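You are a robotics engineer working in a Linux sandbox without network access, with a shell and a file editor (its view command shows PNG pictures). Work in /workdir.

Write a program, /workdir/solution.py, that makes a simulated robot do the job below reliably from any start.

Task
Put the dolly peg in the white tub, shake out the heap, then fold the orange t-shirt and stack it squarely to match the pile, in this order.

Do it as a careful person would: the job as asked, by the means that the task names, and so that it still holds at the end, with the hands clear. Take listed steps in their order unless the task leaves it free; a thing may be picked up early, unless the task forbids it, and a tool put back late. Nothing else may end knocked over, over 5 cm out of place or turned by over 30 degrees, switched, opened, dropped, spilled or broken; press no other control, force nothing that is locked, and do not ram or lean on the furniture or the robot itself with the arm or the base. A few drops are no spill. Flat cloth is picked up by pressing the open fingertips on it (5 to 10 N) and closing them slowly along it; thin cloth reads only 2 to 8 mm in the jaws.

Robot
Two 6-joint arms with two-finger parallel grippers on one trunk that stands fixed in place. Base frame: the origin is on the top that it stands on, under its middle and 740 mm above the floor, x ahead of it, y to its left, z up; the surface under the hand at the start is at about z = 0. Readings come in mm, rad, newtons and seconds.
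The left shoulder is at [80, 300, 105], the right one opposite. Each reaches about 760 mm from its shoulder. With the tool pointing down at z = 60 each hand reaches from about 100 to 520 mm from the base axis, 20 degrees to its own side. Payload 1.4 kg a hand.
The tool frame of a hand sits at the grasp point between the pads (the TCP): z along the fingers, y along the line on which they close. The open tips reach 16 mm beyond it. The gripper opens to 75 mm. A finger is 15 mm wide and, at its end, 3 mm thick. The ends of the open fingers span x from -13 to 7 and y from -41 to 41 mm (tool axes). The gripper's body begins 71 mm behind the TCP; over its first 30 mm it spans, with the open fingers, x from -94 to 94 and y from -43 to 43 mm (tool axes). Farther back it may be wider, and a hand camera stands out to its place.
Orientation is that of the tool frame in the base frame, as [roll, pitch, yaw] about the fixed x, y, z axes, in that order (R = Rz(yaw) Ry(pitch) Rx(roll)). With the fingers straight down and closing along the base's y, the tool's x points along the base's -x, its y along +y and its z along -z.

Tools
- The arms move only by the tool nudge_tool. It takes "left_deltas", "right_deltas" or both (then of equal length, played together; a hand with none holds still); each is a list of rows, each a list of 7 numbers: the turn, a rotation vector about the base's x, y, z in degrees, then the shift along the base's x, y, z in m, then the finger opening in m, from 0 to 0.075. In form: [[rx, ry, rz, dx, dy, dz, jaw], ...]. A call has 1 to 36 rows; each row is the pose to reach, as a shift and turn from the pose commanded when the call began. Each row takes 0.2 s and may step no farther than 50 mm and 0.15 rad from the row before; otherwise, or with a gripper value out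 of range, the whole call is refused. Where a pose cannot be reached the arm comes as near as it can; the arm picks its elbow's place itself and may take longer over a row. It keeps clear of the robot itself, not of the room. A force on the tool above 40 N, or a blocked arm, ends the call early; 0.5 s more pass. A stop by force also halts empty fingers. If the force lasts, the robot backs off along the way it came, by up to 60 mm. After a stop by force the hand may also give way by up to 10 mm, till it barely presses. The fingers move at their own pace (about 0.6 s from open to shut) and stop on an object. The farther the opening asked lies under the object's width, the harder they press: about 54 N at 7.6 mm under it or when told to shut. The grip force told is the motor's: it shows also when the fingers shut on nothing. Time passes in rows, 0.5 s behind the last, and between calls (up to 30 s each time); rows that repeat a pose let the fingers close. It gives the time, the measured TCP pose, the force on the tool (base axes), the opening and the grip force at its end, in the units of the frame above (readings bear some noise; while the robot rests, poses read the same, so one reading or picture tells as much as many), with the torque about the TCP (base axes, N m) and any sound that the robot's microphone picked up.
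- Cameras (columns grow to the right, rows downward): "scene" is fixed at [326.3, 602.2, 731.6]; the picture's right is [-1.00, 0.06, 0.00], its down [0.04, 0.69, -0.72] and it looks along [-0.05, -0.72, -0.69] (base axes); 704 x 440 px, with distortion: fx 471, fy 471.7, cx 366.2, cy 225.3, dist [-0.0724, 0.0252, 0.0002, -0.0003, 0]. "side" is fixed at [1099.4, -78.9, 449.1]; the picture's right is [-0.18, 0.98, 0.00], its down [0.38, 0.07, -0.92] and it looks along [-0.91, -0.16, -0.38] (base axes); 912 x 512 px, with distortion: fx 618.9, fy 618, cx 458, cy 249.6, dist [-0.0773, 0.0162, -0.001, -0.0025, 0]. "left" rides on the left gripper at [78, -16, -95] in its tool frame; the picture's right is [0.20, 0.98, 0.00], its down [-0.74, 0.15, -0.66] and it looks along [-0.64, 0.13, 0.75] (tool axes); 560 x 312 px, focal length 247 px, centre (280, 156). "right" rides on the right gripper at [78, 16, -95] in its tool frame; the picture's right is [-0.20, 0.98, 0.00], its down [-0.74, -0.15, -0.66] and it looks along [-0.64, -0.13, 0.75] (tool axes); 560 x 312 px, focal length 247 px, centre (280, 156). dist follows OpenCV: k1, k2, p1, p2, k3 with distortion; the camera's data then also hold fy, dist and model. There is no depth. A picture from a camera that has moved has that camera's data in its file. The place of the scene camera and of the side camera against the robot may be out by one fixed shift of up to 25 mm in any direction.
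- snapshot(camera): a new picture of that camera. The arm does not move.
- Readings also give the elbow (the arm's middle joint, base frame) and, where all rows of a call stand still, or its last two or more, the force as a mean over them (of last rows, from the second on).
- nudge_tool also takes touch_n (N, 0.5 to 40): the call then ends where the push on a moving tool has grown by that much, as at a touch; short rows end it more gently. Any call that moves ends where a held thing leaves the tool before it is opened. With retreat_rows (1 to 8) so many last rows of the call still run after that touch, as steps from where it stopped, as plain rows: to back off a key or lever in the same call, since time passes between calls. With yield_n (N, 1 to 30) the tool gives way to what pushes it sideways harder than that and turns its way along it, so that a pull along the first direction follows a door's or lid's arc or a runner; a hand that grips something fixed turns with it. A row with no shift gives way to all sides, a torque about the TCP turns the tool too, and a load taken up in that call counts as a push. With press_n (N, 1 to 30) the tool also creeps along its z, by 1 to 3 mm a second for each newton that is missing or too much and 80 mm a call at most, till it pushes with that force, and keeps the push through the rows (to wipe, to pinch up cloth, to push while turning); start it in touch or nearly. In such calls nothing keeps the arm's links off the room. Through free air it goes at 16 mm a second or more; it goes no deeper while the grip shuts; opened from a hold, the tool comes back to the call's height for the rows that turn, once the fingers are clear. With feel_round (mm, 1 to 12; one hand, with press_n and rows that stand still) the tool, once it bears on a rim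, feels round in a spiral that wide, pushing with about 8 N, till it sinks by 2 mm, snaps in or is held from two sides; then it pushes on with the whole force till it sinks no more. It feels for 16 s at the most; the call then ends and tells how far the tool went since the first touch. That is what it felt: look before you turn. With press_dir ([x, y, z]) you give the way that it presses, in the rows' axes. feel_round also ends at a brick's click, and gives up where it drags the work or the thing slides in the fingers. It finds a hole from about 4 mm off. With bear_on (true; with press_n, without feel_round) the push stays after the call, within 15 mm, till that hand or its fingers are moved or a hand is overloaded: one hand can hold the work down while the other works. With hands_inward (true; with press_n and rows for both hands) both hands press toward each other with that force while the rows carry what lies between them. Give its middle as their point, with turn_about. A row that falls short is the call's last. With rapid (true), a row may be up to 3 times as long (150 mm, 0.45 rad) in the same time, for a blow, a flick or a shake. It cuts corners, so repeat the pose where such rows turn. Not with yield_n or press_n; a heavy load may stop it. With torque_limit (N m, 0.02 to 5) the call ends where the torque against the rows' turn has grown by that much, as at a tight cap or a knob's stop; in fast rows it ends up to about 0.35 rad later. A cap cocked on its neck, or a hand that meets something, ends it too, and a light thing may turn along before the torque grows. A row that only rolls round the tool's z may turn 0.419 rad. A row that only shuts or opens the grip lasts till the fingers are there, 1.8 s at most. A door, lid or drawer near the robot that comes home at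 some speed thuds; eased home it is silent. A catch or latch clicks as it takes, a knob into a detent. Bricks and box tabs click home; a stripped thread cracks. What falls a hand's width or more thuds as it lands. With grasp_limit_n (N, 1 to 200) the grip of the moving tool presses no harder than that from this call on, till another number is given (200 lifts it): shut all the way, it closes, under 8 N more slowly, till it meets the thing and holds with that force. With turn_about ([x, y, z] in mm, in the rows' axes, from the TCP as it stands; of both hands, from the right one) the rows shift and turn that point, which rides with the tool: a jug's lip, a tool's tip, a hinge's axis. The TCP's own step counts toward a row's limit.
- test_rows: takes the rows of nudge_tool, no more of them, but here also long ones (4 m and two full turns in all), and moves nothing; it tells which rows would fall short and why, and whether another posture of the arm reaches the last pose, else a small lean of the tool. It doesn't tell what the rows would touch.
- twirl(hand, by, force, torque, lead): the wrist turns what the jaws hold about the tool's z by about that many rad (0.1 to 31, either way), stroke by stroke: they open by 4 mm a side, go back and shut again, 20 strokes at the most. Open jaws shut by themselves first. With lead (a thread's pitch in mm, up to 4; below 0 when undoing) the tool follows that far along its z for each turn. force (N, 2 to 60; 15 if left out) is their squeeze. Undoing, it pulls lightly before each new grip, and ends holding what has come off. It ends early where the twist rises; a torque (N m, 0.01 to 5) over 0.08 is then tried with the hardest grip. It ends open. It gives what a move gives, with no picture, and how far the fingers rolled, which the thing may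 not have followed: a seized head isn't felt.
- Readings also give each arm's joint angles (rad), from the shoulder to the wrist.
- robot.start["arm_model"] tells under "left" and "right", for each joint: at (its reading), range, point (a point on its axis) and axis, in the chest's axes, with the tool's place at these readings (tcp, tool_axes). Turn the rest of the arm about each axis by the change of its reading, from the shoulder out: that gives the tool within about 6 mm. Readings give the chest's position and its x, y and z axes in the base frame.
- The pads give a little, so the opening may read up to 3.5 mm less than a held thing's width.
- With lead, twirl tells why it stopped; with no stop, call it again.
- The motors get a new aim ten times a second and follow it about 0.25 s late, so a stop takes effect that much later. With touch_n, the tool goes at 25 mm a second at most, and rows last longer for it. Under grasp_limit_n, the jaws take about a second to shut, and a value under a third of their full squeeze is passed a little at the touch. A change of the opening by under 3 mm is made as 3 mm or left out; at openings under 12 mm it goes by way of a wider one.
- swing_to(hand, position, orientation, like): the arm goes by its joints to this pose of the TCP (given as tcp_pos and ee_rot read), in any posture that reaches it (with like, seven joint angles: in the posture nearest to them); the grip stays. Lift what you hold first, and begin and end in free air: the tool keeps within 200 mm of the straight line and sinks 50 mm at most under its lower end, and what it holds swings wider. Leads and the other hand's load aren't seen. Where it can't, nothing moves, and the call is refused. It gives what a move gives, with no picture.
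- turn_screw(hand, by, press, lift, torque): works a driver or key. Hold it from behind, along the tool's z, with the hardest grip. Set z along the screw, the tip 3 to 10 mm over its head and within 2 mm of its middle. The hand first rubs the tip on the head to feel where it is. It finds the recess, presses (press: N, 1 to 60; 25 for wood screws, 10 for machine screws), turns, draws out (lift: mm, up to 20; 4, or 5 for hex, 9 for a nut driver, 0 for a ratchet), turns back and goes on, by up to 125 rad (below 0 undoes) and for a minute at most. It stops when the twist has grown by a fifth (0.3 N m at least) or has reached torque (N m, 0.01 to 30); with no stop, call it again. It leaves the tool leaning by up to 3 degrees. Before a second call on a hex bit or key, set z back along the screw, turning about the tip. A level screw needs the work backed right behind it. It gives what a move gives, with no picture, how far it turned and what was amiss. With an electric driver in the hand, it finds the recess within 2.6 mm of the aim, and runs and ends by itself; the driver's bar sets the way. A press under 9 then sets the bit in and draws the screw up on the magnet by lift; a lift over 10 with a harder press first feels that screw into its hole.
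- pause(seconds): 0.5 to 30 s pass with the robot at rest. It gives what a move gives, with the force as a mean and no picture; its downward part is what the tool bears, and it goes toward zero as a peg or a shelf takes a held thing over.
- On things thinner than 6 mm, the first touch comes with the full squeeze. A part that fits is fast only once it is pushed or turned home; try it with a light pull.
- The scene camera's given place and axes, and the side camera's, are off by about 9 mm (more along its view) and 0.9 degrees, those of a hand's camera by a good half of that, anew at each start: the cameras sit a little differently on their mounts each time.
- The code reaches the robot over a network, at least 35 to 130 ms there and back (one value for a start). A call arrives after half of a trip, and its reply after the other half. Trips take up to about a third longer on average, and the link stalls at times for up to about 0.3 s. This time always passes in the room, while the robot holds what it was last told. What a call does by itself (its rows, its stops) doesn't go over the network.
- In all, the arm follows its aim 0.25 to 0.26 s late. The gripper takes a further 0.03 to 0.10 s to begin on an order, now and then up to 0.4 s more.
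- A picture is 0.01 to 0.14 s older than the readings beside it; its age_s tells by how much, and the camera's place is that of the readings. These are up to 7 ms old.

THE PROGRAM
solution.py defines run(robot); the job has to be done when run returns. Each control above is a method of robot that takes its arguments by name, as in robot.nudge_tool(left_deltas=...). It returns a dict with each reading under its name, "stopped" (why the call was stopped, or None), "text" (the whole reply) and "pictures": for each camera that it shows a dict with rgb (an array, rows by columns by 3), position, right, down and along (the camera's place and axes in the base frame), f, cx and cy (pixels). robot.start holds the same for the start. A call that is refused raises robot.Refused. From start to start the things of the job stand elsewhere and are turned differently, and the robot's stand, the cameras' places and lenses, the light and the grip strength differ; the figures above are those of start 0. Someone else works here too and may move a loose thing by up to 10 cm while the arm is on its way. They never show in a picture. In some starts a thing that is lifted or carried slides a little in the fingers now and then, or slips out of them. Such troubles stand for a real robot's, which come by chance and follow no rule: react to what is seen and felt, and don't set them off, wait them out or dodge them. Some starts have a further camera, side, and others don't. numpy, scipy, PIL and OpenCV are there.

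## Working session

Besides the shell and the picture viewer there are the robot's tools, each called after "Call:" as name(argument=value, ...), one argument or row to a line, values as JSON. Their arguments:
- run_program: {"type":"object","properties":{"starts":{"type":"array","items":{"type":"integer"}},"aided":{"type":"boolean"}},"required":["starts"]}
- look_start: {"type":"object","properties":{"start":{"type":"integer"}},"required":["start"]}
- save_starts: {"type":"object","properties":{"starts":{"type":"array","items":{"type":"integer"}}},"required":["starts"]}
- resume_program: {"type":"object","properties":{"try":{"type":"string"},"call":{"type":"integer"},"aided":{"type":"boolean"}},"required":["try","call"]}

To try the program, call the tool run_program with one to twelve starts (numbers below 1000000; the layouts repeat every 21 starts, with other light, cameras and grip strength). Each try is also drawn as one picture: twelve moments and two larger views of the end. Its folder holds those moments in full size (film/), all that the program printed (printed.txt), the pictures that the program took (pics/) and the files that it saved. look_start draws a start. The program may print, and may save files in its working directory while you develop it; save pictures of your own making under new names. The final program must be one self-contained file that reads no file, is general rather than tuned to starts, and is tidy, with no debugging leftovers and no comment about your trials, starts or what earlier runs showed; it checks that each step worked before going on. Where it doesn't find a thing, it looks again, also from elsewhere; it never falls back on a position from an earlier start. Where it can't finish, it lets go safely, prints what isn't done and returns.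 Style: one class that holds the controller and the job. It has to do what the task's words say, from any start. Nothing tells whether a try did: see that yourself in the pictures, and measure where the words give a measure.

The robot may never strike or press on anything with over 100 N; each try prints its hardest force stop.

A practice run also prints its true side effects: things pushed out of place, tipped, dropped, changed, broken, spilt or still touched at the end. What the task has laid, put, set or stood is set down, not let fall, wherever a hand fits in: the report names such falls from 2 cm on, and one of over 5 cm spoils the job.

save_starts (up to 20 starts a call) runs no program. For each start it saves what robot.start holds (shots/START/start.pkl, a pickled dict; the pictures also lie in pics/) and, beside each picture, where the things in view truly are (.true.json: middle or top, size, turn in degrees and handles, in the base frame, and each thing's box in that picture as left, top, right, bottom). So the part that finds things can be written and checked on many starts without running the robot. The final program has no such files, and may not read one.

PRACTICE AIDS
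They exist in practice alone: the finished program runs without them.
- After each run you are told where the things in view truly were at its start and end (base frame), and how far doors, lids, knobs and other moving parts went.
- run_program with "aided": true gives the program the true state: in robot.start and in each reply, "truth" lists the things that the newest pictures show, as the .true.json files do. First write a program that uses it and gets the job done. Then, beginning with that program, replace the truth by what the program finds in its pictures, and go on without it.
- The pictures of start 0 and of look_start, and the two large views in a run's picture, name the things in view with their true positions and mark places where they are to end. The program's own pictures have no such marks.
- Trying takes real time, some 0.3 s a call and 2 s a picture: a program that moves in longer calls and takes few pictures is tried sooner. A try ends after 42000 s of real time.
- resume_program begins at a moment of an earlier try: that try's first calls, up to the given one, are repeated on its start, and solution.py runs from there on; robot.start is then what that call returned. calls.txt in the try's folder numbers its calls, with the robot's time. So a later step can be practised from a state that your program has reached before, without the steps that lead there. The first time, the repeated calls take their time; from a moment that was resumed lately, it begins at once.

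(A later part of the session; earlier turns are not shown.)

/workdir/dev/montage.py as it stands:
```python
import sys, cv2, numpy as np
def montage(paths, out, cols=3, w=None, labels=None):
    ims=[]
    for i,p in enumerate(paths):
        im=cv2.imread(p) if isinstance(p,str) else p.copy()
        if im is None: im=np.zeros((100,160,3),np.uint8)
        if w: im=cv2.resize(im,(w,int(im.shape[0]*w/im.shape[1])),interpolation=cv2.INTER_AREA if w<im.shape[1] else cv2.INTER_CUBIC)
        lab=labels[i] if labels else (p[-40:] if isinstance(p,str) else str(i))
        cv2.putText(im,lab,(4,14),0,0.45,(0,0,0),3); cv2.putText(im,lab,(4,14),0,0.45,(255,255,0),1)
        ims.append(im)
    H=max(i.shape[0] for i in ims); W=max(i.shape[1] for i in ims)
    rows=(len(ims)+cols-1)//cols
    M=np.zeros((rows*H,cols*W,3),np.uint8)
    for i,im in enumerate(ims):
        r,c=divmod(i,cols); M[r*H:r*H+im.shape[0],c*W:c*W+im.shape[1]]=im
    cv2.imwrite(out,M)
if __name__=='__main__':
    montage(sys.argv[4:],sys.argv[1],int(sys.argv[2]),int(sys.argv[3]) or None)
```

Call:
run_program(
  starts=[1,4,9,11,12,15,16,17,18,22,25,32],
  aided=true,
)

```text
start 1: the program ran to its end; ended at 381 s after 280 calls; force stops 0; side effects: none; picture: runs/034_start1/film.png
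truly, at the start (base frame, mm): dolly peg middle [451.0, -272.0, 9.0], turned 3.0 degrees; dolly tub top [538.0, -276.0, 4.0], turned 2.0 degrees; orange t-shirt middle [236.0, -197.0, 32.0], its own corners (two of the hem, then the upper outer ends) [[240.0, -276.0, 1.0], [231.0, -204.0, 1.0], [334.0, -148.0, 1.0], [159.0, -252.0, 1.0]], the middle of its top edge [258.0, -113.0, 5.0], 21% lying open; white tub middle [538.0, -276.0, 23.0], turned 2.0 degrees; brass thumb nut middle [500.0, 336.0, -185.0], turned -180.0 degrees; brass thumb nut middle [554.0, 336.0, -185.0], turned -180.0 degrees; fretwork board middle [527.0, 228.0, -190.0], turned 180.0 degrees; brass thumb nut middle [608.0, 336.0, -185.0], turned -180.0 degrees; folded blue t-shirt middle [761.0, -186.0, 31.0], turned 28.0 degrees; folded white t-shirt middle [773.0, -184.0, 10.0], turned 25.0 degrees
truly, at the end (base frame, mm): dolly peg middle [541.0, -273.0, 13.0], turned 2.0 degrees; dolly tub top [538.0, -276.0, 4.0], turned 2.0 degrees; orange t-shirt middle [206.0, 24.0, 16.0], its own corners (two of the hem, then the upper outer ends) [[354.0, -26.0, 9.0], [269.0, 128.0, 21.0], [192.0, -3.0, 25.0], [190.0, -43.0, 9.0]], the middle of its top edge [286.0, 51.0, 2.0], 26% lying open
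hem=(32,(13,13),0.8),sleeve='top',corner=None,half=(32,(16,16),0.8),fold=(46,(15,22),0)
278 RuntimeError('dev time')

start 4: the program ran to its end; ended at 432 s after 337 calls; force stops 0; side effects: tee pile was pushed out of place; picture: runs/034_start4/film.png
truly, at the start (base frame, mm): dolly peg middle [447.0, -279.0, 9.0], turned 13.0 degrees; dolly tub top [542.0, -308.0, 4.0], turned 4.0 degrees; orange t-shirt middle [236.0, -197.0, 32.0], its own corners (two of the hem, then the upper outer ends) [[240.0, -276.0, 1.0], [231.0, -204.0, 1.0], [334.0, -148.0, 1.0], [159.0, -252.0, 1.0]], the middle of its top edge [258.0, -113.0, 5.0], 21% lying open; white tub middle [542.0, -308.0, 23.0], turned 4.0 degrees; folded blue t-shirt middle [777.0, -206.0, 31.0], turned 20.0 degrees; folded white t-shirt middle [783.0, -204.0, 10.0], turned 18.0 degrees; slab glass board middle [97.0, 228.0, -196.0], turned 180.0 degrees
truly, at the end (base frame, mm): dolly peg middle [544.0, -305.0, 13.0], turned 4.0 degrees; dolly tub top [542.0, -308.0, 4.0], turned 4.0 degrees; orange t-shirt middle [598.0, 2.0, 48.0], its own corners (two of the hem, then the upper outer ends) [[628.0, -52.0, 36.0], [706.0, 67.0, 1.0], [580.0, -74.0, 47.0], [504.0, 23.0, 48.0]], the middle of its top edge [446.0, 53.0, 46.0], 34% lying open; folded blue t-shirt middle [511.0, 4.0, 31.0], turned 75.0 degrees; folded white t-shirt middle [517.0, 15.0, 10.0], turned 72.0 degrees; white tub middle [542.0, -308.0, 23.0], turned 4.0 degrees
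hem=(34,(12,18),1.57),sleeve=0.85,corner=None,half=(32,(16,16),0.8),fold=(40,(16,20),0.8)
335 RuntimeError('dev time')

start 9: the program ran to its end; ended at 426 s after 338 calls; force stops 0; side effects: none; picture: runs/034_start9/film.png
truly, at the start (base frame, mm): dolly peg middle [439.0, -282.0, 9.0], turned 26.0 degrees; dolly tub top [551.0, -314.0, 4.0], turned -8.0 degrees; orange t-shirt middle [236.0, -197.0, 32.0], its own corners (two of the hem, then the upper outer ends) [[240.0, -276.0, 1.0], [231.0, -204.0, 1.0], [334.0, -148.0, 1.0], [159.0, -252.0, 1.0]], the middle of its top edge [258.0, -113.0, 5.0], 21% lying open; white tub middle [551.0, -314.0, 23.0], turned -8.0 degrees; fretwork board middle [527.0, 228.0, -190.0], turned 180.0 degrees; folded blue t-shirt middle [774.0, -156.0, 31.0], turned -19.0 degrees; folded white t-shirt middle [779.0, -161.0, 10.0], turned -22.0 degrees
truly, at the end (base frame, mm): dolly peg middle [559.0, -316.0, 13.0], turned -8.0 degrees; dolly tub top [551.0, -314.0, 4.0], turned -8.0 degrees; orange t-shirt middle [195.0, 13.0, 15.0], its own corners (two of the hem, then the upper outer ends) [[277.0, -97.0, 12.0], [266.0, 122.0, 9.0], [182.0, 75.0, 16.0], [150.0, -33.0, 22.0]], the middle of its top edge [309.0, 16.0, 2.0], 27% lying open
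hem=(26,(11,12),0),sleeve=0.5,corner=None,half=(32,(20,18),0),fold=(46,(15,22),0)
151 a move was cut short
155 a move was cut short
159 a move was cut short
193 a move was cut short
197 a move was cut short
201 a move was cut short
336 RuntimeError('dev time')

start 11: the program ran to its end; ended at 95 s after 98 calls; force stops 0; side effects: none; picture: runs/034_start11/film.png
truly, at the start (base frame, mm): dolly peg middle [450.0, -237.0, 9.0], turned 7.0 degrees; dolly tub top [557.0, -298.0, 4.0], turned 8.0 degrees; orange t-shirt middle [236.0, -197.0, 32.0], its own corners (two of the hem, then the upper outer ends) [[240.0, -276.0, 1.0], [231.0, -204.0, 1.0], [334.0, -148.0, 1.0], [159.0, -252.0, 1.0]], the middle of its top edge [258.0, -113.0, 5.0], 21% lying open; white tub middle [557.0, -298.0, 23.0], turned 8.0 degrees; folded blue t-shirt middle [777.0, -220.0, 31.0], turned 28.0 degrees; folded white t-shirt middle [788.0, -218.0, 10.0], turned 25.0 degrees
truly, at the end (base frame, mm): dolly peg middle [479.0, -176.0, 9.0], turned 6.0 degrees; dolly tub top [557.0, -298.0, 4.0], turned 8.0 degrees; orange t-shirt middle [236.0, -197.0, 32.0], its own corners (two of the hem, then the upper outer ends) [[240.0, -276.0, 1.0], [231.0, -204.0, 1.0], [334.0, -148.0, 1.0], [159.0, -252.0, 1.0]], the middle of its top edge [258.0, -113.0, 5.0], 21% lying open; white tub middle [557.0, -298.0, 23.0], turned 8.0 degrees; folded blue t-shirt middle [777.0, -220.0, 31.0], turned 28.0 degrees; folded white t-shirt middle [788.0, -218.0, 10.0], turned 25.0 degrees
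hem=(32,(13,13),0.8),sleeve=0.5,corner=None,half=(32,(20,18),0),fold=(40,(16,20),0.8)
96 RuntimeError('the peg did not get into the tub')

start 12: the program ran to its end; ended at 523 s after 399 calls; force stops 0; side effects: tee pile was pushed out of place; picture: runs/034_start12/film.png
truly, at the start (base frame, mm): dolly peg middle [434.0, -232.0, 9.0], turned -15.0 degrees; dolly tub top [554.0, -295.0, 4.0], turned -9.0 degrees; orange t-shirt middle [236.0, -197.0, 32.0], its own corners (two of the hem, then the upper outer ends) [[240.0, -276.0, 1.0], [231.0, -204.0, 1.0], [334.0, -148.0, 1.0], [159.0, -252.0, 1.0]], the middle of its top edge [258.0, -113.0, 5.0], 21% lying open; white tub middle [554.0, -295.0, 23.0], turned -9.0 degrees; folded blue t-shirt middle [762.0, -174.0, 31.0], turned 11.0 degrees; folded white t-shirt middle [764.0, -172.0, 10.0], turned 9.0 degrees
truly, at the end (base frame, mm): dolly peg middle [555.0, -294.0, 13.0], turned 170.0 degrees; dolly tub top [554.0, -295.0, 4.0], turned -9.0 degrees; orange t-shirt middle [214.0, 14.0, 22.0], its own corners (two of the hem, then the upper outer ends) [[187.0, -94.0, 2.0], [279.0, 86.0, 31.0], [226.0, 5.0, 24.0], [155.0, -58.0, 19.0]], the middle of its top edge [326.0, -42.0, 2.0], 22% lying open; folded blue t-shirt middle [520.0, 8.0, 31.0], turned 86.0 degrees; folded white t-shirt middle [524.0, 19.0, 10.0], turned 84.0 degrees; white tub middle [554.0, -295.0, 23.0], turned -9.0 degrees
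hem=(26,(11,12),0),sleeve=0.85,corner=None,half=(32,(16,16),0.8),fold=(40,(16,20),0.8)
151 the cloth is not in the fingers
397 RuntimeError('dev time')

start 15: the program ran to its end; ended at 539 s after 420 calls; force stops 0; side effects: tee pile was pushed out of place; picture: runs/034_start15/film.png
truly, at the start (base frame, mm): dolly peg middle [436.0, -306.0, 9.0], turned -25.0 degrees; dolly tub top [548.0, -285.0, 4.0], turned 10.0 degrees; orange t-shirt middle [236.0, -197.0, 32.0], its own corners (two of the hem, then the upper outer ends) [[240.0, -276.0, 1.0], [231.0, -204.0, 1.0], [334.0, -148.0, 1.0], [159.0, -252.0, 1.0]], the middle of its top edge [258.0, -113.0, 5.0], 21% lying open; white tub middle [548.0, -285.0, 23.0], turned 10.0 degrees; folded blue t-shirt middle [770.0, -155.0, 31.0], turned -17.0 degrees; folded white t-shirt middle [778.0, -159.0, 10.0], turned -19.0 degrees
truly, at the end (base frame, mm): dolly peg middle [552.0, -289.0, 13.0], turned -171.0 degrees; dolly tub top [548.0, -285.0, 4.0], turned 10.0 degrees; orange t-shirt middle [198.0, 11.0, 14.0], its own corners (two of the hem, then the upper outer ends) [[256.0, -79.0, 21.0], [253.0, 98.0, 40.0], [172.0, 9.0, 25.0], [158.0, -1.0, 20.0]], the middle of its top edge [277.0, 3.0, 2.0], 29% lying open; folded blue t-shirt middle [501.0, 17.0, 31.0], turned 77.0 degrees; folded white t-shirt middle [506.0, 29.0, 10.0], turned 74.0 degrees; white tub middle [548.0, -285.0, 23.0], turned 10.0 degrees
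hem=(34,(12,18),1.57),sleeve=0.5,corner=(28,(11,17),1),half=(34,(14,20),1.4),fold=(40,(16,20),0.8)
418 RuntimeError('dev time')

start 16: the program ran to its end; ended at 547 s after 413 calls; force stops 0; side effects: tee pile was pushed out of place; tee pile was pushed out of place; picture: runs/034_start16/film.png
truly, at the start (base frame, mm): dolly peg middle [444.0, -259.0, 9.0], turned -5.0 degrees; dolly tub top [554.0, -298.0, 4.0], turned 15.0 degrees; orange t-shirt middle [236.0, -197.0, 32.0], its own corners (two of the hem, then the upper outer ends) [[240.0, -276.0, 1.0], [231.0, -204.0, 1.0], [334.0, -148.0, 1.0], [159.0, -252.0, 1.0]], the middle of its top edge [258.0, -113.0, 5.0], 21% lying open; white tub middle [554.0, -298.0, 23.0], turned 15.0 degrees; folded blue t-shirt middle [765.0, -226.0, 31.0], turned -3.0 degrees; folded white t-shirt middle [776.0, -228.0, 10.0], turned -5.0 degrees
truly, at the end (base frame, mm): dolly peg middle [560.0, -297.0, 13.0], turned 13.0 degrees; dolly tub top [554.0, -298.0, 4.0], turned 15.0 degrees; orange t-shirt middle [196.0, 4.0, 14.0], its own corners (two of the hem, then the upper outer ends) [[291.0, -81.0, 27.0], [318.0, 78.0, 3.0], [188.0, 48.0, 14.0], [193.0, -64.0, 26.0]], the middle of its top edge [304.0, 8.0, 2.0], 28% lying open; folded blue t-shirt middle [488.0, 1.0, 31.0], turned 83.0 degrees; folded white t-shirt middle [552.0, 12.0, 10.0], turned 68.0 degrees; white tub middle [554.0, -298.0, 23.0], turned 15.0 degrees
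hem=(32,(13,13),0.8),sleeve=0.85,corner=(28,(11,17),1),half=(32,(20,18),0),fold=(46,(15,22),0)
411 RuntimeError('dev time')

start 17: the program ran to its end; ended at 446 s after 344 calls; force stops 0; side effects: tee pile was pushed out of place; picture: runs/034_start17/film.png
truly, at the start (base frame, mm): dolly peg middle [458.0, -271.0, 9.0], turned 7.0 degrees; dolly tub top [545.0, -275.0, 4.0], turned 1.0 degrees; orange t-shirt middle [236.0, -197.0, 32.0], its own corners (two of the hem, then the upper outer ends) [[240.0, -276.0, 1.0], [231.0, -204.0, 1.0], [334.0, -148.0, 1.0], [159.0, -252.0, 1.0]], the middle of its top edge [258.0, -113.0, 5.0], 21% lying open; white tub middle [545.0, -275.0, 23.0], turned 1.0 degrees; brass thumb nut middle [446.0, 336.0, -185.0], turned -180.0 degrees; brass thumb nut middle [500.0, 336.0, -185.0], turned -180.0 degrees; round pocket frame middle [312.0, 218.0, -180.0], turned -180.0 degrees; brass thumb nut middle [554.0, 336.0, -185.0], turned -180.0 degrees; fretwork board middle [527.0, 228.0, -190.0], turned 180.0 degrees; folded blue t-shirt middle [748.0, -221.0, 31.0], turned 20.0 degrees; green glass wedge middle [167.0, 312.0, -183.0], turned 96.0 degrees; folded white t-shirt middle [753.0, -218.0, 10.0], turned 17.0 degrees; red glass wedge middle [97.0, 312.0, -183.0], turned -76.0 degrees; slab glass board middle [97.0, 228.0, -196.0], turned 180.0 degrees
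truly, at the end (base frame, mm): dolly peg middle [548.0, -278.0, 13.0], turned 0.0 degrees; dolly tub top [545.0, -275.0, 4.0], turned 1.0 degrees; orange t-shirt middle [571.0, 18.0, 60.0], its own corners (two of the hem, then the upper outer ends) [[528.0, -85.0, 16.0], [524.0, 111.0, 52.0], [550.0, 28.0, 53.0], [524.0, 16.0, 48.0]], the middle of its top edge [434.0, 36.0, 43.0], 29% lying open; folded blue t-shirt middle [507.0, 29.0, 31.0], turned 76.0 degrees; folded white t-shirt middle [513.0, 38.0, 10.0], turned 73.0 degrees; white tub middle [545.0, -275.0, 23.0], turned 1.0 degrees; fretwork board middle [527.0, 228.0, -190.0], turned 180.0 degrees; brass thumb nut middle [554.0, 336.0, -185.0], turned -180.0 degrees; brass thumb nut middle [500.0, 336.0, -185.0], turned -180.0 degrees; brass thumb nut middle [446.0, 336.0, -185.0], turned -180.0 degrees
hem=(34,(12,18),1.57),sleeve='top',corner=None,half=(32,(20,18),0),fold=(46,(15,22),0)
342 RuntimeError('dev time')

start 18: the program ran to its end; ended at 382 s after 290 calls; force stops 0; side effects: none; picture: runs/034_start18/film.png
truly, at the start (base frame, mm): dolly peg middle [450.0, -252.0, 9.0], turned 2.0 degrees; dolly tub top [542.0, -285.0, 4.0], turned -6.0 degrees; orange t-shirt middle [236.0, -197.0, 32.0], its own corners (two of the hem, then the upper outer ends) [[240.0, -276.0, 1.0], [231.0, -204.0, 1.0], [334.0, -148.0, 1.0], [159.0, -252.0, 1.0]], the middle of its top edge [258.0, -113.0, 5.0], 21% lying open; white tub middle [542.0, -285.0, 23.0], turned -6.0 degrees; folded blue t-shirt middle [770.0, -180.0, 31.0], turned 14.0 degrees; folded white t-shirt middle [772.0, -178.0, 10.0], turned 11.0 degrees; slab glass board middle [97.0, 228.0, -196.0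], turned 180.0 degrees
truly, at the end (base frame, mm): dolly peg middle [547.0, -284.0, 13.0], turned -7.0 degrees; dolly tub top [542.0, -285.0, 4.0], turned -6.0 degrees; orange t-shirt middle [212.0, 13.0, 16.0], its own corners (two of the hem, then the upper outer ends) [[308.0, -10.0, 6.0], [296.0, 144.0, 15.0], [223.0, -2.0, 29.0], [178.0, 19.0, 16.0]], the middle of its top edge [303.0, 27.0, 2.0], 24% lying open; slab glass board middle [97.0, 228.0, -196.0], turned 180.0 degrees
hem=(34,(12,18),1.57),sleeve=0.5,corner=(28,(15,14),0),half=(32,(16,16),0.8),fold=(46,(15,22),0)
288 RuntimeError('dev time')

start 22: the program ran to its end; ended at 423 s after 322 calls; force stops 0; side effects: tee pile was pushed out of place; picture: runs/034_start22/film.png
truly, at the start (base frame, mm): dolly peg middle [451.0, -272.0, 9.0], turned 3.0 degrees; dolly tub top [538.0, -276.0, 4.0], turned 2.0 degrees; orange t-shirt middle [236.0, -197.0, 32.0], its own corners (two of the hem, then the upper outer ends) [[240.0, -276.0, 1.0], [231.0, -204.0, 1.0], [334.0, -148.0, 1.0], [159.0, -252.0, 1.0]], the middle of its top edge [258.0, -113.0, 5.0], 21% lying open; white tub middle [538.0, -276.0, 23.0], turned 2.0 degrees; folded blue t-shirt middle [761.0, -186.0, 31.0], turned 28.0 degrees; folded white t-shirt middle [773.0, -184.0, 10.0], turned 25.0 degrees
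truly, at the end (base frame, mm): dolly peg middle [543.0, -272.0, 13.0], turned -1.0 degrees; dolly tub top [538.0, -276.0, 4.0], turned 2.0 degrees; orange t-shirt middle [216.0, 14.0, 15.0], its own corners (two of the hem, then the upper outer ends) [[265.0, -119.0, 11.0], [293.0, 110.0, 14.0], [254.0, 9.0, 32.0], [271.0, 5.0, 16.0]], the middle of its top edge [329.0, 30.0, 2.0], 26% lying open; folded blue t-shirt middle [514.0, 17.0, 31.0], turned 75.0 degrees; folded white t-shirt middle [520.0, 25.0, 10.0], turned 72.0 degrees; white tub middle [538.0, -276.0, 23.0], turned 2.0 degrees
hem=(34,(12,18),1.57),sleeve=0.5,corner=None,half=(34,(14,20),1.4),fold=(46,(15,22),0)
318 a move was cut short
320 RuntimeError('dev time')

start 25: the program ran to its end; ended at 396 s after 292 calls; force stops 0; side effects: none; picture: runs/034_start25/film.png
truly, at the start (base frame, mm): dolly peg middle [447.0, -279.0, 9.0], turned 13.0 degrees; dolly tub top [542.0, -308.0, 4.0], turned 4.0 degrees; orange t-shirt middle [236.0, -197.0, 32.0], its own corners (two of the hem, then the upper outer ends) [[240.0, -276.0, 1.0], [231.0, -204.0, 1.0], [334.0, -148.0, 1.0], [159.0, -252.0, 1.0]], the middle of its top edge [258.0, -113.0, 5.0], 21% lying open; white tub middle [542.0, -308.0, 23.0], turned 4.0 degrees; folded blue t-shirt middle [777.0, -206.0, 31.0], turned 20.0 degrees; folded white t-shirt middle [783.0, -204.0, 10.0], turned 18.0 degrees; planet arm board middle [520.0, -50.0, -192.0], turned 180.0 degrees
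truly, at the end (base frame, mm): dolly peg middle [545.0, -308.0, 13.0], turned 3.0 degrees; dolly tub top [542.0, -308.0, 4.0], turned 4.0 degrees; orange t-shirt middle [193.0, -5.0, 14.0], its own corners (two of the hem, then the upper outer ends) [[268.0, -64.0, 30.0], [324.0, 53.0, 23.0], [181.0, -32.0, 16.0], [199.0, 14.0, 7.0]], the middle of its top edge [267.0, 7.0, 2.0], 27% lying open
hem=(26,(11,12),0),sleeve='top',corner=(28,(15,14),0),half=(34,(14,20),1.4),fold=(46,(15,22),0)
290 RuntimeError('dev time')

start 32: the program ran to its end; ended at 387 s after 292 calls; force stops 0; side effects: none; picture: runs/034_start32/film.png
truly, at the start (base frame, mm): dolly peg middle [450.0, -237.0, 9.0], turned 7.0 degrees; dolly tub top [557.0, -298.0, 4.0], turned 8.0 degrees; orange t-shirt middle [236.0, -197.0, 32.0], its own corners (two of the hem, then the upper outer ends) [[240.0, -276.0, 1.0], [231.0, -204.0, 1.0], [334.0, -148.0, 1.0], [159.0, -252.0, 1.0]], the middle of its top edge [258.0, -113.0, 5.0], 21% lying open; white tub middle [557.0, -298.0, 23.0], turned 8.0 degrees; folded blue t-shirt middle [777.0, -220.0, 31.0], turned 28.0 degrees; folded white t-shirt middle [788.0, -218.0, 10.0], turned 25.0 degrees
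truly, at the end (base frame, mm): dolly peg middle [555.0, -294.0, 13.0], turned 8.0 degrees; dolly tub top [557.0, -298.0, 4.0], turned 8.0 degrees; orange t-shirt middle [210.0, 5.0, 14.0], its own corners (two of the hem, then the upper outer ends) [[310.0, -97.0, 30.0], [304.0, 64.0, 13.0], [199.0, -46.0, 24.0], [220.0, 11.0, 9.0]], the middle of its top edge [306.0, -22.0, 2.0], 29% lying open
hem=(34,(12,18),1.57),sleeve='top',corner=(28,(11,17),1),half=(32,(20,18),0),fold=(40,(16,20),0.8)
290 RuntimeError('dev time')
```

```bash
cd /workdir; for k in 1 4 9 12 15 16 17 18 22 25 32; do echo "== $k $(head -1 runs/034_start$k/printed.txt)"; awk '/^\[[0-9]+\]/{match($0,/t=[0-9]+\/[0-9]+/); t=substr($0,RSTART,RLENGTH)} /^LOOK/{printf "%s:%s(%s) ",$2,substr($3,1,4),t} /^MEASURE/{printf "%s ",$NF} END{print ""}' runs/034_start$k/log.txt; done
```

```text
== 1 hem=(32,(13,13),0.8),sleeve='top',corner=None,half=(32,(16,16),0.8),fold=(46,(15,22),0)
75:flat(t=72/98) 123:flat(t=156/1349) 156:flat(t=212/1922) 184:flat(t=262/2336) (310,428,139358) (310,428,139358) 194:atte(t=268/2346) 219:atte(t=301/2596) 244:atte(t=329/2802) 266:atte(t=358/3070) 
== 4 hem=(34,(12,18),1.57),sleeve=0.85,corner=None,half=(32,(16,16),0.8),fold=(40,(16,20),0.8)
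75:flat(t=72/103) 124:flat(t=156/1312) 151:flat(t=198/1704) (304,403,126568) (304,403,126568) 161:atte(t=205/1715) 188:atte(t=234/1931) 216:atte(t=270/2229) 238:atte(t=298/2528) 260:stac(t=324/2902) 318:atte(t=402/3027) 
== 9 hem=(26,(11,12),0),sleeve=0.5,corner=None,half=(32,(20,18),0),fold=(46,(15,22),0)
83:flat(t=80/109) 133:flat(t=166/1512) 174:flat(t=216/1803) 216:flat(t=265/2093) 246:flat(t=309/2434) (324,430,139616) (324,430,139616) 256:atte(t=316/2445) 279:atte(t=343/2627) 302:atte(t=369/2827) 324:atte(t=403/3152) 
== 12 hem=(26,(11,12),0),sleeve=0.85,corner=None,half=(32,(16,16),0.8),fold=(40,(16,20),0.8)
93:flat(t=102/133) 142:flat(t=184/1343) 164:flat(t=213/1535) 195:flat(t=260/1896) (309,414,129316) (309,414,129316) 205:atte(t=268/1907) 232:atte(t=302/2140) 260:atte(t=344/2512) 282:atte(t=371/2771) 308:stac(t=406/3257) 
== 15 hem=(34,(12,18),1.57),sleeve=0.5,corner=(28,(11,17),1),half=(34,(14,20),1.4),fold=(40,(16,20),0.8)
83:flat(t=85/117) 132:flat(t=165/1393) 159:flat(t=207/1760) (305,412,132344) (305,412,132344) 169:atte(t=214/1770) 191:atte(t=241/1904) 214:atte(t=272/2119) 236:atte(t=299/2251) 261:atte(t=331/2489) 283:atte(t=364/2813) 305:stac(t=398/3290) 
== 16 hem=(32,(13,13),0.8),sleeve=0.85,corner=(28,(11,17),1),half=(32,(20,18),0),fold=(46,(15,22),0)
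88:flat(t=89/117) 137:flat(t=176/1415) 164:flat(t=218/1769) (315,417,133722) (315,417,133722) 174:atte(t=225/1780) 196:atte(t=257/1964) 219:atte(t=288/2156) 241:atte(t=319/2348) 266:atte(t=352/2592) 288:atte(t=386/2848) 310:stac(t=418/3262) 
== 17 hem=(34,(12,18),1.57),sleeve='top',corner=None,half=(32,(20,18),0),fold=(46,(15,22),0)
75:flat(t=74/101) 124:flat(t=154/1323) 150:flat(t=196/1705) (318,402,126796) (318,402,126796) 160:atte(t=203/1716) 185:atte(t=235/1969) 212:atte(t=265/2171) 234:atte(t=294/2411) 256:stac(t=320/2658) 326:atte(t=416/2812) 
== 18 hem=(34,(12,18),1.57),sleeve=0.5,corner=(28,(15,14),0),half=(32,(16,16),0.8),fold=(46,(15,22),0)
75:flat(t=71/104) 124:flat(t=151/1303) 150:flat(t=191/1695) (321,406,136584) (321,406,136584) 160:atte(t=198/1705) 182:atte(t=223/1879) 207:atte(t=256/2097) 229:atte(t=286/2304) 254:atte(t=322/2619) 276:atte(t=359/3096) 
== 22 hem=(34,(12,18),1.57),sleeve=0.5,corner=None,half=(34,(14,20),1.4),fold=(46,(15,22),0)
75:flat(t=74/105) 124:flat(t=160/1434) 150:flat(t=206/1874) (321,405,129896) (321,405,129896) 160:atte(t=213/1884) 185:atte(t=245/2151) 210:atte(t=273/2343) 232:atte(t=304/2654) 254:stac(t=335/3098) 312:atte(t=413/3227) 
== 25 hem=(26,(11,12),0),sleeve='top',corner=(28,(15,14),0),half=(34,(14,20),1.4),fold=(46,(15,22),0)
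75:flat(t=74/102) 124:flat(t=164/1386) 152:flat(t=207/1750) (311,435,137998) (311,435,137998) 162:atte(t=214/1760) 184:atte(t=243/1951) 209:atte(t=277/2201) 231:atte(t=307/2374) 256:atte(t=340/2666) 278:atte(t=377/3090) 
== 32 hem=(34,(12,18),1.57),sleeve='top',corner=(28,(11,17),1),half=(32,(20,18),0),fold=(40,(16,20),0.8)
75:flat(t=72/100) 124:flat(t=156/1374) 150:flat(t=198/1767) (310,404,129304) (310,404,129304) 160:atte(t=205/1777) 182:atte(t=236/1991) 209:atte(t=268/2260) 231:atte(t=294/2395) 256:atte(t=326/2637) 278:atte(t=365/3022) 
```

```bash
cd /workdir; S=0.8 X='(100,640)' Y='(-230,330)' python3 dev/sv.py 034_start4:161 034_start15:169 034_start17:160 034_start18:160 034_start22:160 034_start32:160 034_start1:194 034_start16:174 034_start9:256 034_start12:205 034_start25:162; cp view/a.png view/b.png;  S=0.8 X='(100,640)' Y='(-230,330)' python3 dev/sv.py 034_start4:216 034_start15:261 034_start17:212 034_start18:254 034_start22:210 034_start32:256 034_start1:244 034_start16:266 034_start9:302 034_start12:260 034_start25:256; python3 dev/montage.py view/c.png 1 0 view/b.png view/a.png
```

```text
(no output)
```

View /workdir/view/c.png

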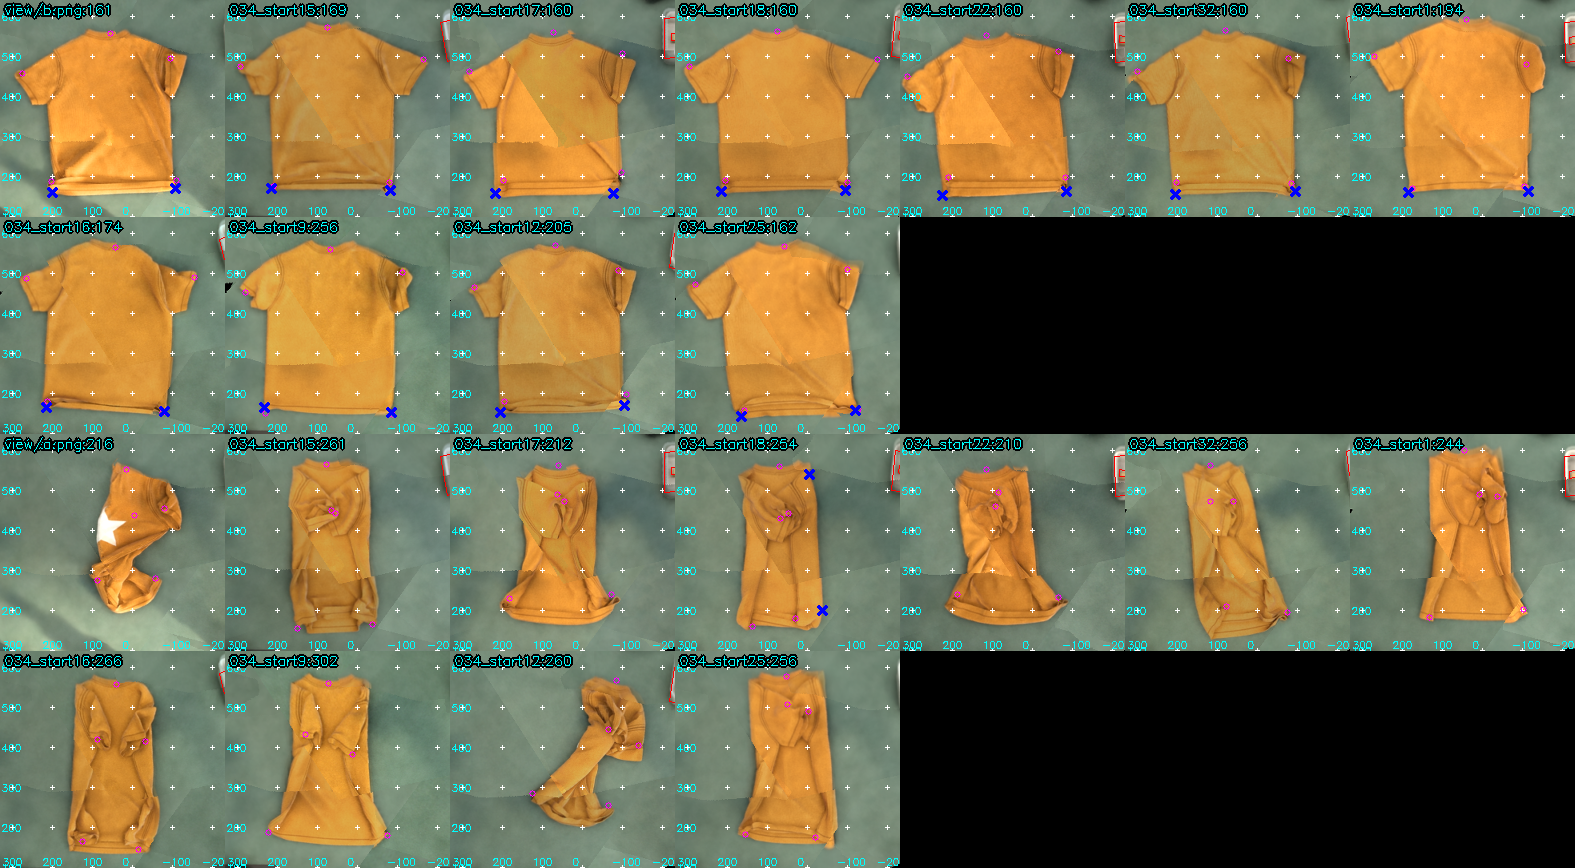

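```bash
cd /workdir; for k in 1 9 15 16 17 18 22 25 32; do echo "== $k $(head -1 runs/034_start$k/printed.txt)"; grep -E "^    (hem|edge)" runs/034_start$k/log.txt | tr '\n' ' '; echo; done; S=0.9 X='(100,640)' Y='(-130,230)' python3 dev/sv.py 034_start15:283 034_start16:288 034_start18:276 034_start25:278 034_start32:278 034_start1:266 034_start17:234 034_start22:232 034_start9:324; cp view/a.png view/b.png;  S=0.9 X='(60,640)' Y='(-160,200)' python3 dev/sv.py 034_start15:305 034_start16:310 034_start18:288 034_start25:290 034_start32:290 034_start1:278 034_start17:256 034_start22:254 034_start9:336; python3 dev/montage.py view/c.png 1 0 view/b.png view/a.png
```

```text
== 1 hem=(32,(13,13),0.8),sleeve='top',corner=None,half=(32,(16,16),0.8),fold=(46,(15,22),0)
    edge [107. 117.]     edge [73. 79.]     edge [104. 107.]     edge [79. 83.]     hem (200,137)(598,106) (205,-96)(589,-38) 610 
== 9 hem=(26,(11,12),0),sleeve=0.5,corner=None,half=(32,(20,18),0),fold=(46,(15,22),0)
    edge [57.65 90.23]     edge [91.92 92.28]     hem (210,195)(544,139) (185,-42)(547,-6) 576 
== 15 hem=(34,(12,18),1.57),sleeve=0.5,corner=(28,(11,17),1),half=(34,(14,20),1.4),fold=(40,(16,20),0.8)
    edge [75.12 89.97]     edge [ 96.21 100.62]     edge [90.94 93.4 ]     hem (185,126)(562,145) (182,-17)(577,2) 581 
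== 16 hem=(32,(13,13),0.8),sleeve=0.85,corner=(28,(11,17),1),half=(32,(20,18),0),fold=(46,(15,22),0)
    edge [63.67 83.91]     edge [106.18 109.82]     edge [78.13 85.61]     hem (161,130)(565,110) (166,-19)(543,-33) 566 
== 17 hem=(34,(12,18),1.57),sleeve='top',corner=None,half=(32,(20,18),0),fold=(46,(15,22),0)
    edge [ 98.47 103.75]     edge [84.48 91.64]     edge [106.88 109.31]     edge [95.21 98.5 ]     edge [88.2  92.28]     hem (224,175)(515,129) (210,-49)(478,-11) 552 
== 18 hem=(34,(12,18),1.57),sleeve=0.5,corner=(28,(15,14),0),half=(32,(16,16),0.8),fold=(46,(15,22),0)
    edge [127.84 143.08]     edge [75.61 84.68]     edge [104.89 110.73]     edge [76.95 84.87]     hem (189,144)(536,144) (178,1)(543,0) 572 
== 22 hem=(34,(12,18),1.57),sleeve=0.5,corner=None,half=(34,(14,20),1.4),fold=(46,(15,22),0)
    edge [96.48 99.07]     edge [89.73 97.28]     edge [103.78 107.06]     edge [89.15 92.85]     hem (219,191)(506,164) (197,-23)(497,20) 555 
== 25 hem=(26,(11,12),0),sleeve='top',corner=(28,(15,14),0),half=(34,(14,20),1.4),fold=(46,(15,22),0)
    edge [101.97 107.17]     edge [79.57 93.1 ]     edge [108.85 110.29]     edge [81.11 84.76]     hem (198,147)(589,110) (177,-51)(583,-34) 591 
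== 32 hem=(34,(12,18),1.57),sleeve='top',corner=(28,(11,17),1),half=(32,(20,18),0),fold=(40,(16,20),0.8)
    edge [ 95.88 100.37]     edge [ 92.92 102.43]     edge [76.33 92.91]     edge [ 97.92 100.02]     edge [79.14 93.58]     hem (154,101)(540,197) (197,-46)(585,60) 586 
```

View /workdir/view/c.png

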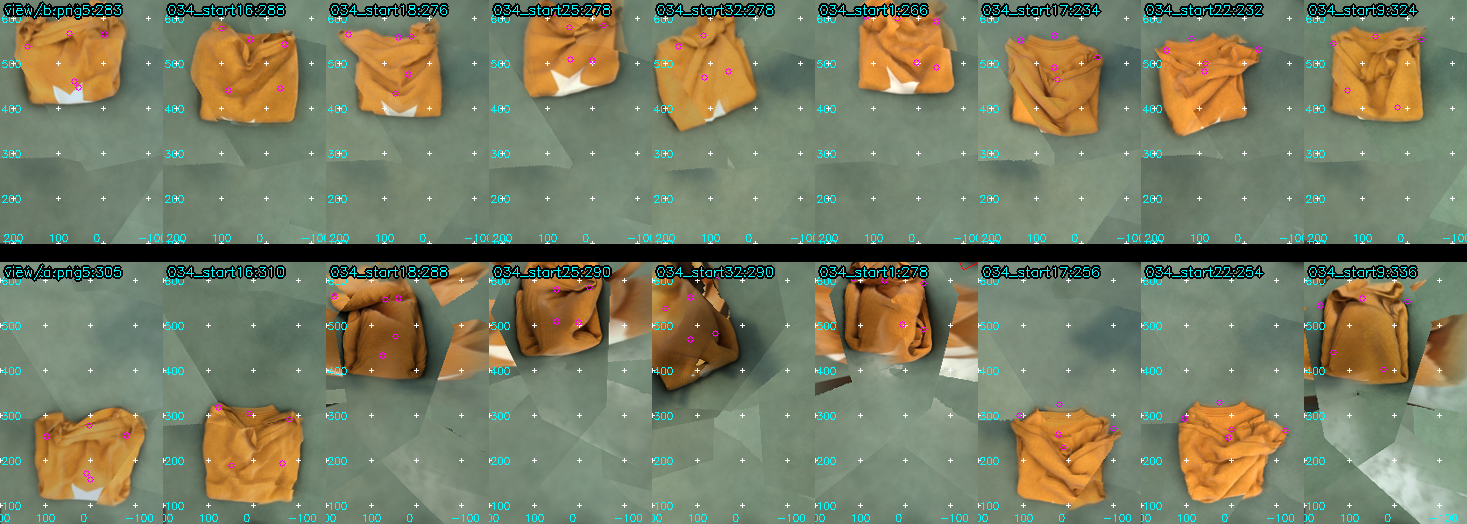

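```bash
cd /workdir; S=1.0 X='(110,620)' Y='(-200,310)' python3 dev/sv.py 034_start18:{160,182,207,229,254,276} 034_start25:{162,184,209,231,256,278} 034_start15:{169,191,214,236,261,283} 034_start16:{174,196,219,241,266,288}
```

```text
(no output)
```

View /workdir/view/a.png

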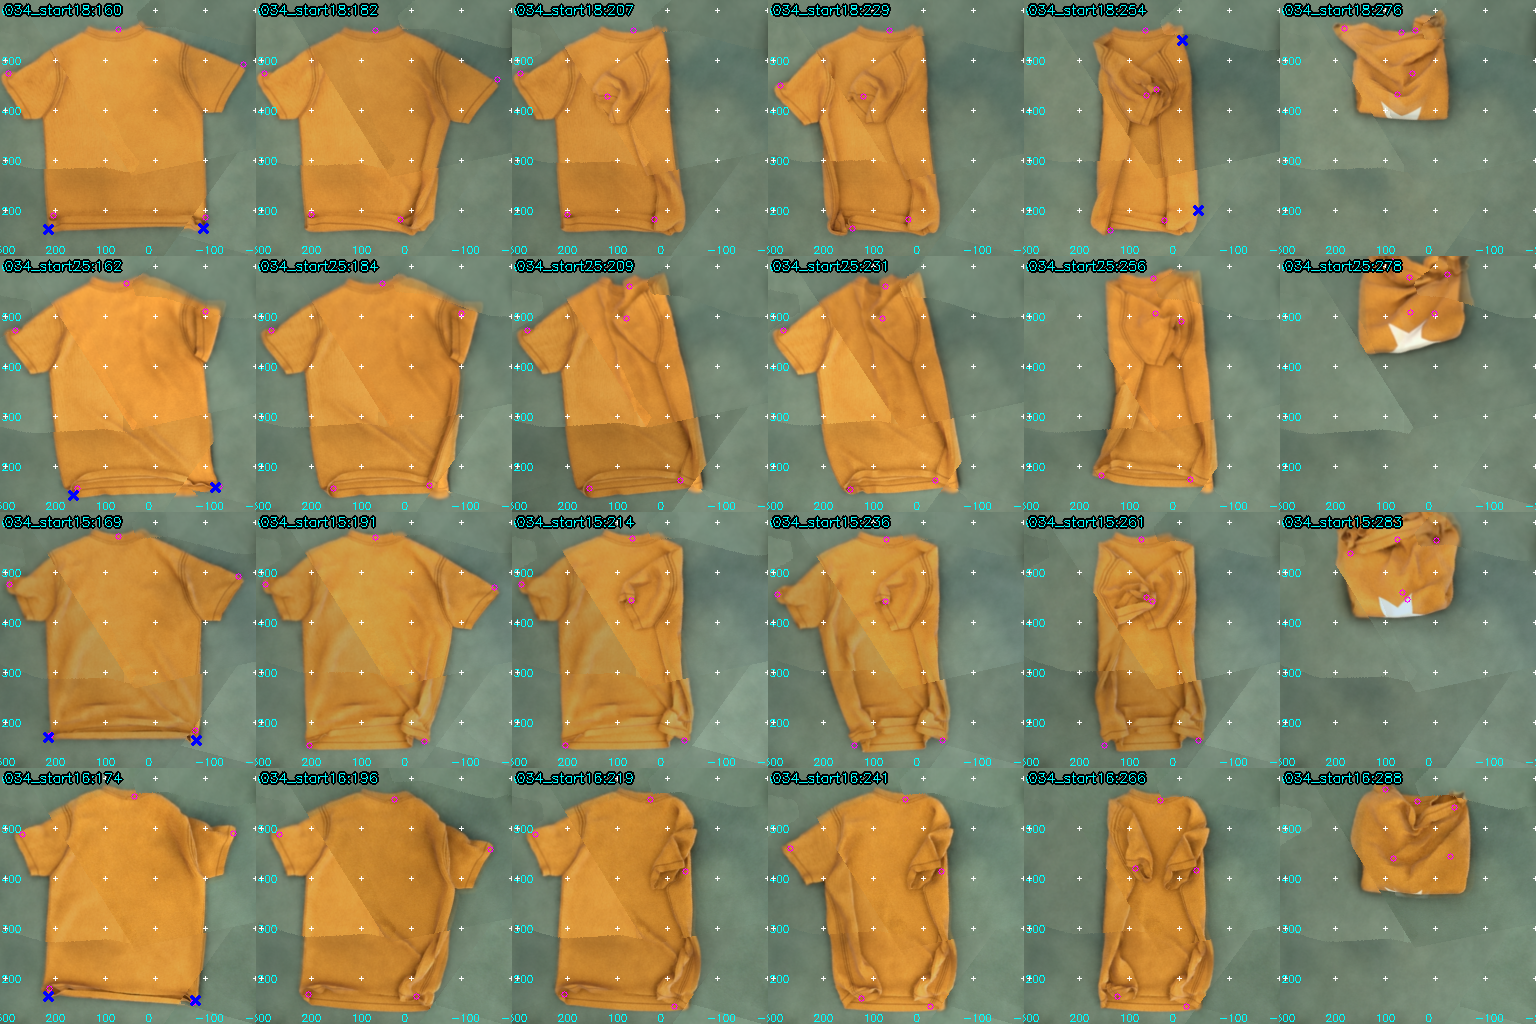

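```bash
cd /workdir; grep -vE "survey|^    (own|refind)" runs/034_start11/log.txt | sed -n '10,62p' | cut -c1-140; echo; grep -E "STROKE|TRUE" runs/034_start16/log.txt | cut -c1-110; echo; grep -B3 -A1 MISHAP runs/034_start9/log.txt | cut -c1-330 | head -14;  grep -B3 -A1 MISHAP runs/034_start22/log.txt | cut -c1-330 | head
```

```text
[23] search<put_peg_in_tub t=20/31  |r (546,-308,220) e(2,-4,-1) F(-5,2,-2) w=0.0
[25] search<put_peg_in_tub t=22/33  |r (421,-249,199) e(-4,-1,-3) F(2,-1,0) w=0.0
[27] search<put_peg_in_tub t=24/36  |r (545,-306,225) e(1,-2,4) F(-6,1,-4) w=0.0
[29] search<put_peg_in_tub t=26/38  |r (424,-249,201) e(-1,0,-1) F(3,-2,2) w=0.0
[31] take_peg<put_peg_in_tub t=28/41  |r (436,-228,152) e(-3,4,2) F(-5,0,-2) w=74.6
[32] take_peg<put_peg_in_tub t=29/43  |r (441,-233,96) e(3,-1,-4) F(0,-1,0) w=74.6
[34] take_peg<put_peg_in_tub t=31/45  |r (439,-236,70) e(2,-2,0) F(0,0,1) w=35.6
[35] touch_down<take_peg t=33/47  |r (438,-236,15) e(0,-2,7) F(1,0,8) w=35.6
[36] take_peg<put_peg_in_tub t=33/48  |r (435,-236,17) e(-2,-2,0) F(-3,0,-2) w=35.6
[37] take_peg<put_peg_in_tub t=36/51  |r (434,-236,19) e(-4,-2,2) F(0,1,-1) w=0.0
[38] rise<take_peg t=37/52  |r (444,-236,111) e(6,-1,1) F(-1,0,-1) w=0.0
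[39] rise<put_peg_in_tub t=38/53  |r (435,-233,172) e(-2,2,2) F(-1,1,-1) w=0.0
[40] put_peg_in_tub t=39/53  |r (434,-233,173) e(-4,2,3) F(-1,1,-2) w=0.0
[41] search<put_peg_in_tub t=40/55  |r (582,-355,226) e(-2,-6,5) F(-6,2,-3) w=0.0
[43] search<put_peg_in_tub t=42/57  |r (467,-279,194) e(-3,1,-6) F(5,-1,2) w=0.0
[45] search<put_peg_in_tub t=44/60  |r (493,-267,218) e(1,-1,-3) F(0,-1,-2) w=0.0
[47] search<put_peg_in_tub t=46/63  |r (365,-224,201) e(-3,-1,-1) F(3,-2,2) w=0.0
[49] take_peg<put_peg_in_tub t=48/65  |r (465,-164,151) e(-3,7,1) F(-4,-1,-2) w=75.0
[50] take_peg<put_peg_in_tub t=49/66  |r (466,-170,98) e(-2,0,-2) F(1,0,2) w=75.0
[52] rise<put_peg_in_tub t=50/68  |r (467,-170,173) e(-1,1,3) F(-1,2,0) w=75.0
[53] put_peg_in_tub t=52/69  |r (465,-170,174) e(-3,1,4) F(3,1,1) w=0.0
[54] search<put_peg_in_tub t=54/71  |r (582,-354,229) e(0,-7,8) F(-3,1,-1) w=0.0
[56] search<put_peg_in_tub t=55/73  |r (467,-279,195) e(-2,0,-5) F(4,-2,2) w=0.0
[58] search<put_peg_in_tub t=57/76  |r (525,-201,225) e(3,1,4) F(-3,0,-1) w=0.0
[60] search<put_peg_in_tub t=59/78  |r (391,-174,199) e(-3,0,-3) F(4,-1,1) w=0.0
[62] take_peg<put_peg_in_tub t=61/80  |r (463,-162,153) e(-5,10,3) F(-4,0,-2) w=74.4
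[63] take_peg<put_peg_in_tub t=62/82  |r (466,-173,97) e(-1,-1,-3) F(0,-1,2) w=74.4
[65] rise<put_peg_in_tub t=63/84  |r (465,-172,174) e(-2,0,4) F(-2,0,-1) w=74.4
[66] put_peg_in_tub t=65/85  |r (463,-172,175) e(-5,0,5) F(-3,1,-3) w=0.0
[67] search<put_peg_in_tub t=66/86  |r (583,-355,226) e(0,-7,5) F(-6,1,-2) w=0.0
[69] search<put_peg_in_tub t=68/89  |r (468,-280,194) e(-2,-1,-6) F(4,-2,2) w=0.0
[71] search<put_peg_in_tub t=70/91  |r (523,-202,226) e(2,1,5) F(-2,1,-2) w=0.0
[73] search<put_peg_in_tub t=72/93  |r (390,-175,200) e(-3,1,-2) F(3,0,0) w=0.0
[75] take_peg<put_peg_in_tub t=74/96  |r (464,-163,153) e(-3,9,3) F(-5,0,-3) w=74.8
[76] take_peg<put_peg_in_tub t=75/97  |r (467,-173,98) e(0,-1,-2) F(0,0,2) w=74.8
[78] rise<put_peg_in_tub t=76/99  |r (466,-172,175) e(-1,1,5) F(-2,0,0) w=74.8
[79] put_peg_in_tub t=78/101  |r (464,-172,176) e(-3,0,6) F(2,1,1) w=0.0
[80] search<put_peg_in_tub t=80/102  |r (584,-355,225) e(1,-7,3) F(-5,1,-3) w=0.0
[82] search<put_peg_in_tub t=81/105  |r (468,-279,195) e(-2,0,-5) F(5,-2,2) w=0.0
[84] search<put_peg_in_tub t=84/107  |r (523,-202,221) e(1,2,0) F(-5,1,-3) w=0.0
[86] search<put_peg_in_tub t=85/110  |r (390,-175,200) e(-3,0,-3) F(4,0,2) w=0.0
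[88] take_peg<put_peg_in_tub t=87/112  |r (464,-163,153) e(-3,8,3) F(-5,-1,-4) w=74.6
[89] take_peg<put_peg_in_tub t=88/114  |r (467,-172,98) e(0,-1,-2) F(0,0,0) w=74.6
[91] rise<put_peg_in_tub t=90/116  |r (466,-171,175) e(-1,0,5) F(-2,-1,0) w=74.6
[92] put_peg_in_tub t=91/117  |r (466,-170,175) e(-2,0,5) F(1,0,0) w=0.0
[93] search<put_peg_in_tub t=92/119  |r (584,-353,225) e(1,-6,3) F(-6,2,-3) w=0.0
[95] search<put_peg_in_tub t=94/121  |r (469,-279,194) e(-1,0,-6) F(5,-3,3) w=0.0
Traceback (most recent call last):
  File "solution.py", line 14, in run
    j.calibrate(); j.put_peg_in_tub(); home=j.look_at_pile(j.search('pile',j.find_pile,V(700,-200))); j.home=j.blocks['pile']=home; j.log('H
                   ~~~~~~~~~~~~~~~~^^
  File "job", line 638, in put_peg_in_tub
RuntimeError: the peg did not get into the tub

STROKE right pile (781,-219) 88 (220,190) at (757,-160) by (-33,110) heading 11
TRUE  blue (731,-121) -5 white (745,-124) -7 orange (292,-101,14) (317,89,2) (120,99,22) (115,-91,20) neck (30
STROKE right pile (746,-118) 88 (223,184) at (718,-50) by (-81,110) heading 21
TRUE  blue (663,-10) 3 white (673,-11) 0 orange (292,-101,14) (317,89,2) (120,99,22) (115,-91,20) neck (304,8,
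STROKE right pile (677,-6) 94 (217,187) at (615,55) by (-110,-67) heading 33
TRUE  blue (576,-34) 36 white (590,-31) 33 orange (292,-101,14) (317,89,2) (120,99,22) (115,-91,20) neck (304,
STROKE right pile (588,-28) 127 (219,188) at (640,0) by (-110,110) heading 27
TRUE  blue (488,60) 53 white (542,32) 45 orange (292,-101,14) (317,89,2) (120,99,22) (115,-91,20) neck (304,8,
STROKE right pile (503,62) 145 (227,178) at (417,63) by (11,-97) heading 45
TRUE  blue (488,1) 83 white (552,12) 68 orange (292,-101,14) (317,89,2) (120,99,22) (115,-91,20) neck (304,8,2

[150] release<spread t=195/1770  |l (183,235,23) e(10,-3,0) F(1,1,0) w=45.4 |r (178,-121,23) e(5,7,0) F(1,1,0) w=44.9
[151] release<spread t=196/1778  |l (177,237,24) e(3,-3,-15) F(2,1,-2) w=45.4 |r (174,-127,34) e(1,1,-7) F(0,0,-3) w=44.9
     > left hand out of reach, approached as far as the arm can: row 1 (row 1: the arm would meet the robot's body; short by 13.0 mm and 0.017 rad)
MISHAP a move was cut short
[152] release<put_down t=197/1781  |l (176,238,24) e(3,-2,-15) F(1,2,-1) w=45.4 |r (173,-129,35) e(-1,-2,-6) F(1,0,-2) w=44.9
--
[154] set_jaws<put_down t=198/1782  |l (176,238,24) e(4,-3,-31) F(0,2,-1) w=45.4 |r (173,-129,51) e(-1,-1,-6) F(0,0,-2) w=44.9
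[155] rise<survey t=200/1783  |l (176,238,24) e(-2,-2,-94) F(0,2,-1) w=45.4 |r (183,-115,120) e(6,9,-1) F(1,-2,-1) w=44.9
     > left hand out of reach, approached as far as the arm can: row 1 (row 1: the arm would meet the robot's body; short by 62.0 mm and 0.157 rad)
MISHAP a move was cut short
[156] release<put_down t=200/1784  |l (176,238,24) e(-2,-2,-94) F(1,1,-1) w=45.4 |r (178,-121,119) e(2,4,-2) F(2,-1,-1) w=44.9
--
[158] set_jaws<put_down t=202/1786  |l (176,238,24) e(1,-3,-106) F(0,2,-2) w=45.4 |r (176,-124,130) e(1,2,-4) F(0,-1,-3) w=44.9
[159] rise<survey t=204/1788  |l (176,238,24) e(5,-7,-151) F(2,2,0) w=45.4 |r (179,-120,171) e(5,8,0) F(-1,-2,-1) w=44.9
[317] pinch<take_corners t=420/3245  |l (133,75,50) e(1,0,2) F(1,1,3) w=46.2 |r (147,-49,45) e(-1,0,-2) F(-2,0,2) w=46.5
[318] pinch<take_corners t=421/3266  |l (133,75,27) e(1,-2,13) F(0,3,-1) w=46.2 |r (149,-42,27) e(3,8,12) F(-2,-1,7) w=46.5
     > left hand out of reach, approached as far as the arm can: row 2 (row 2: the arm would meet the robot's body; short by 17.0 mm and 0.035 rad)
MISHAP a move was cut short
[319] release<put_down t=422/3291  |l (134,74,27) e(1,-2,13) F(-1,3,-1) w=43.2 |r (150,-41,27) e(3,9,13) F(-3,-3,8) w=46.5
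```

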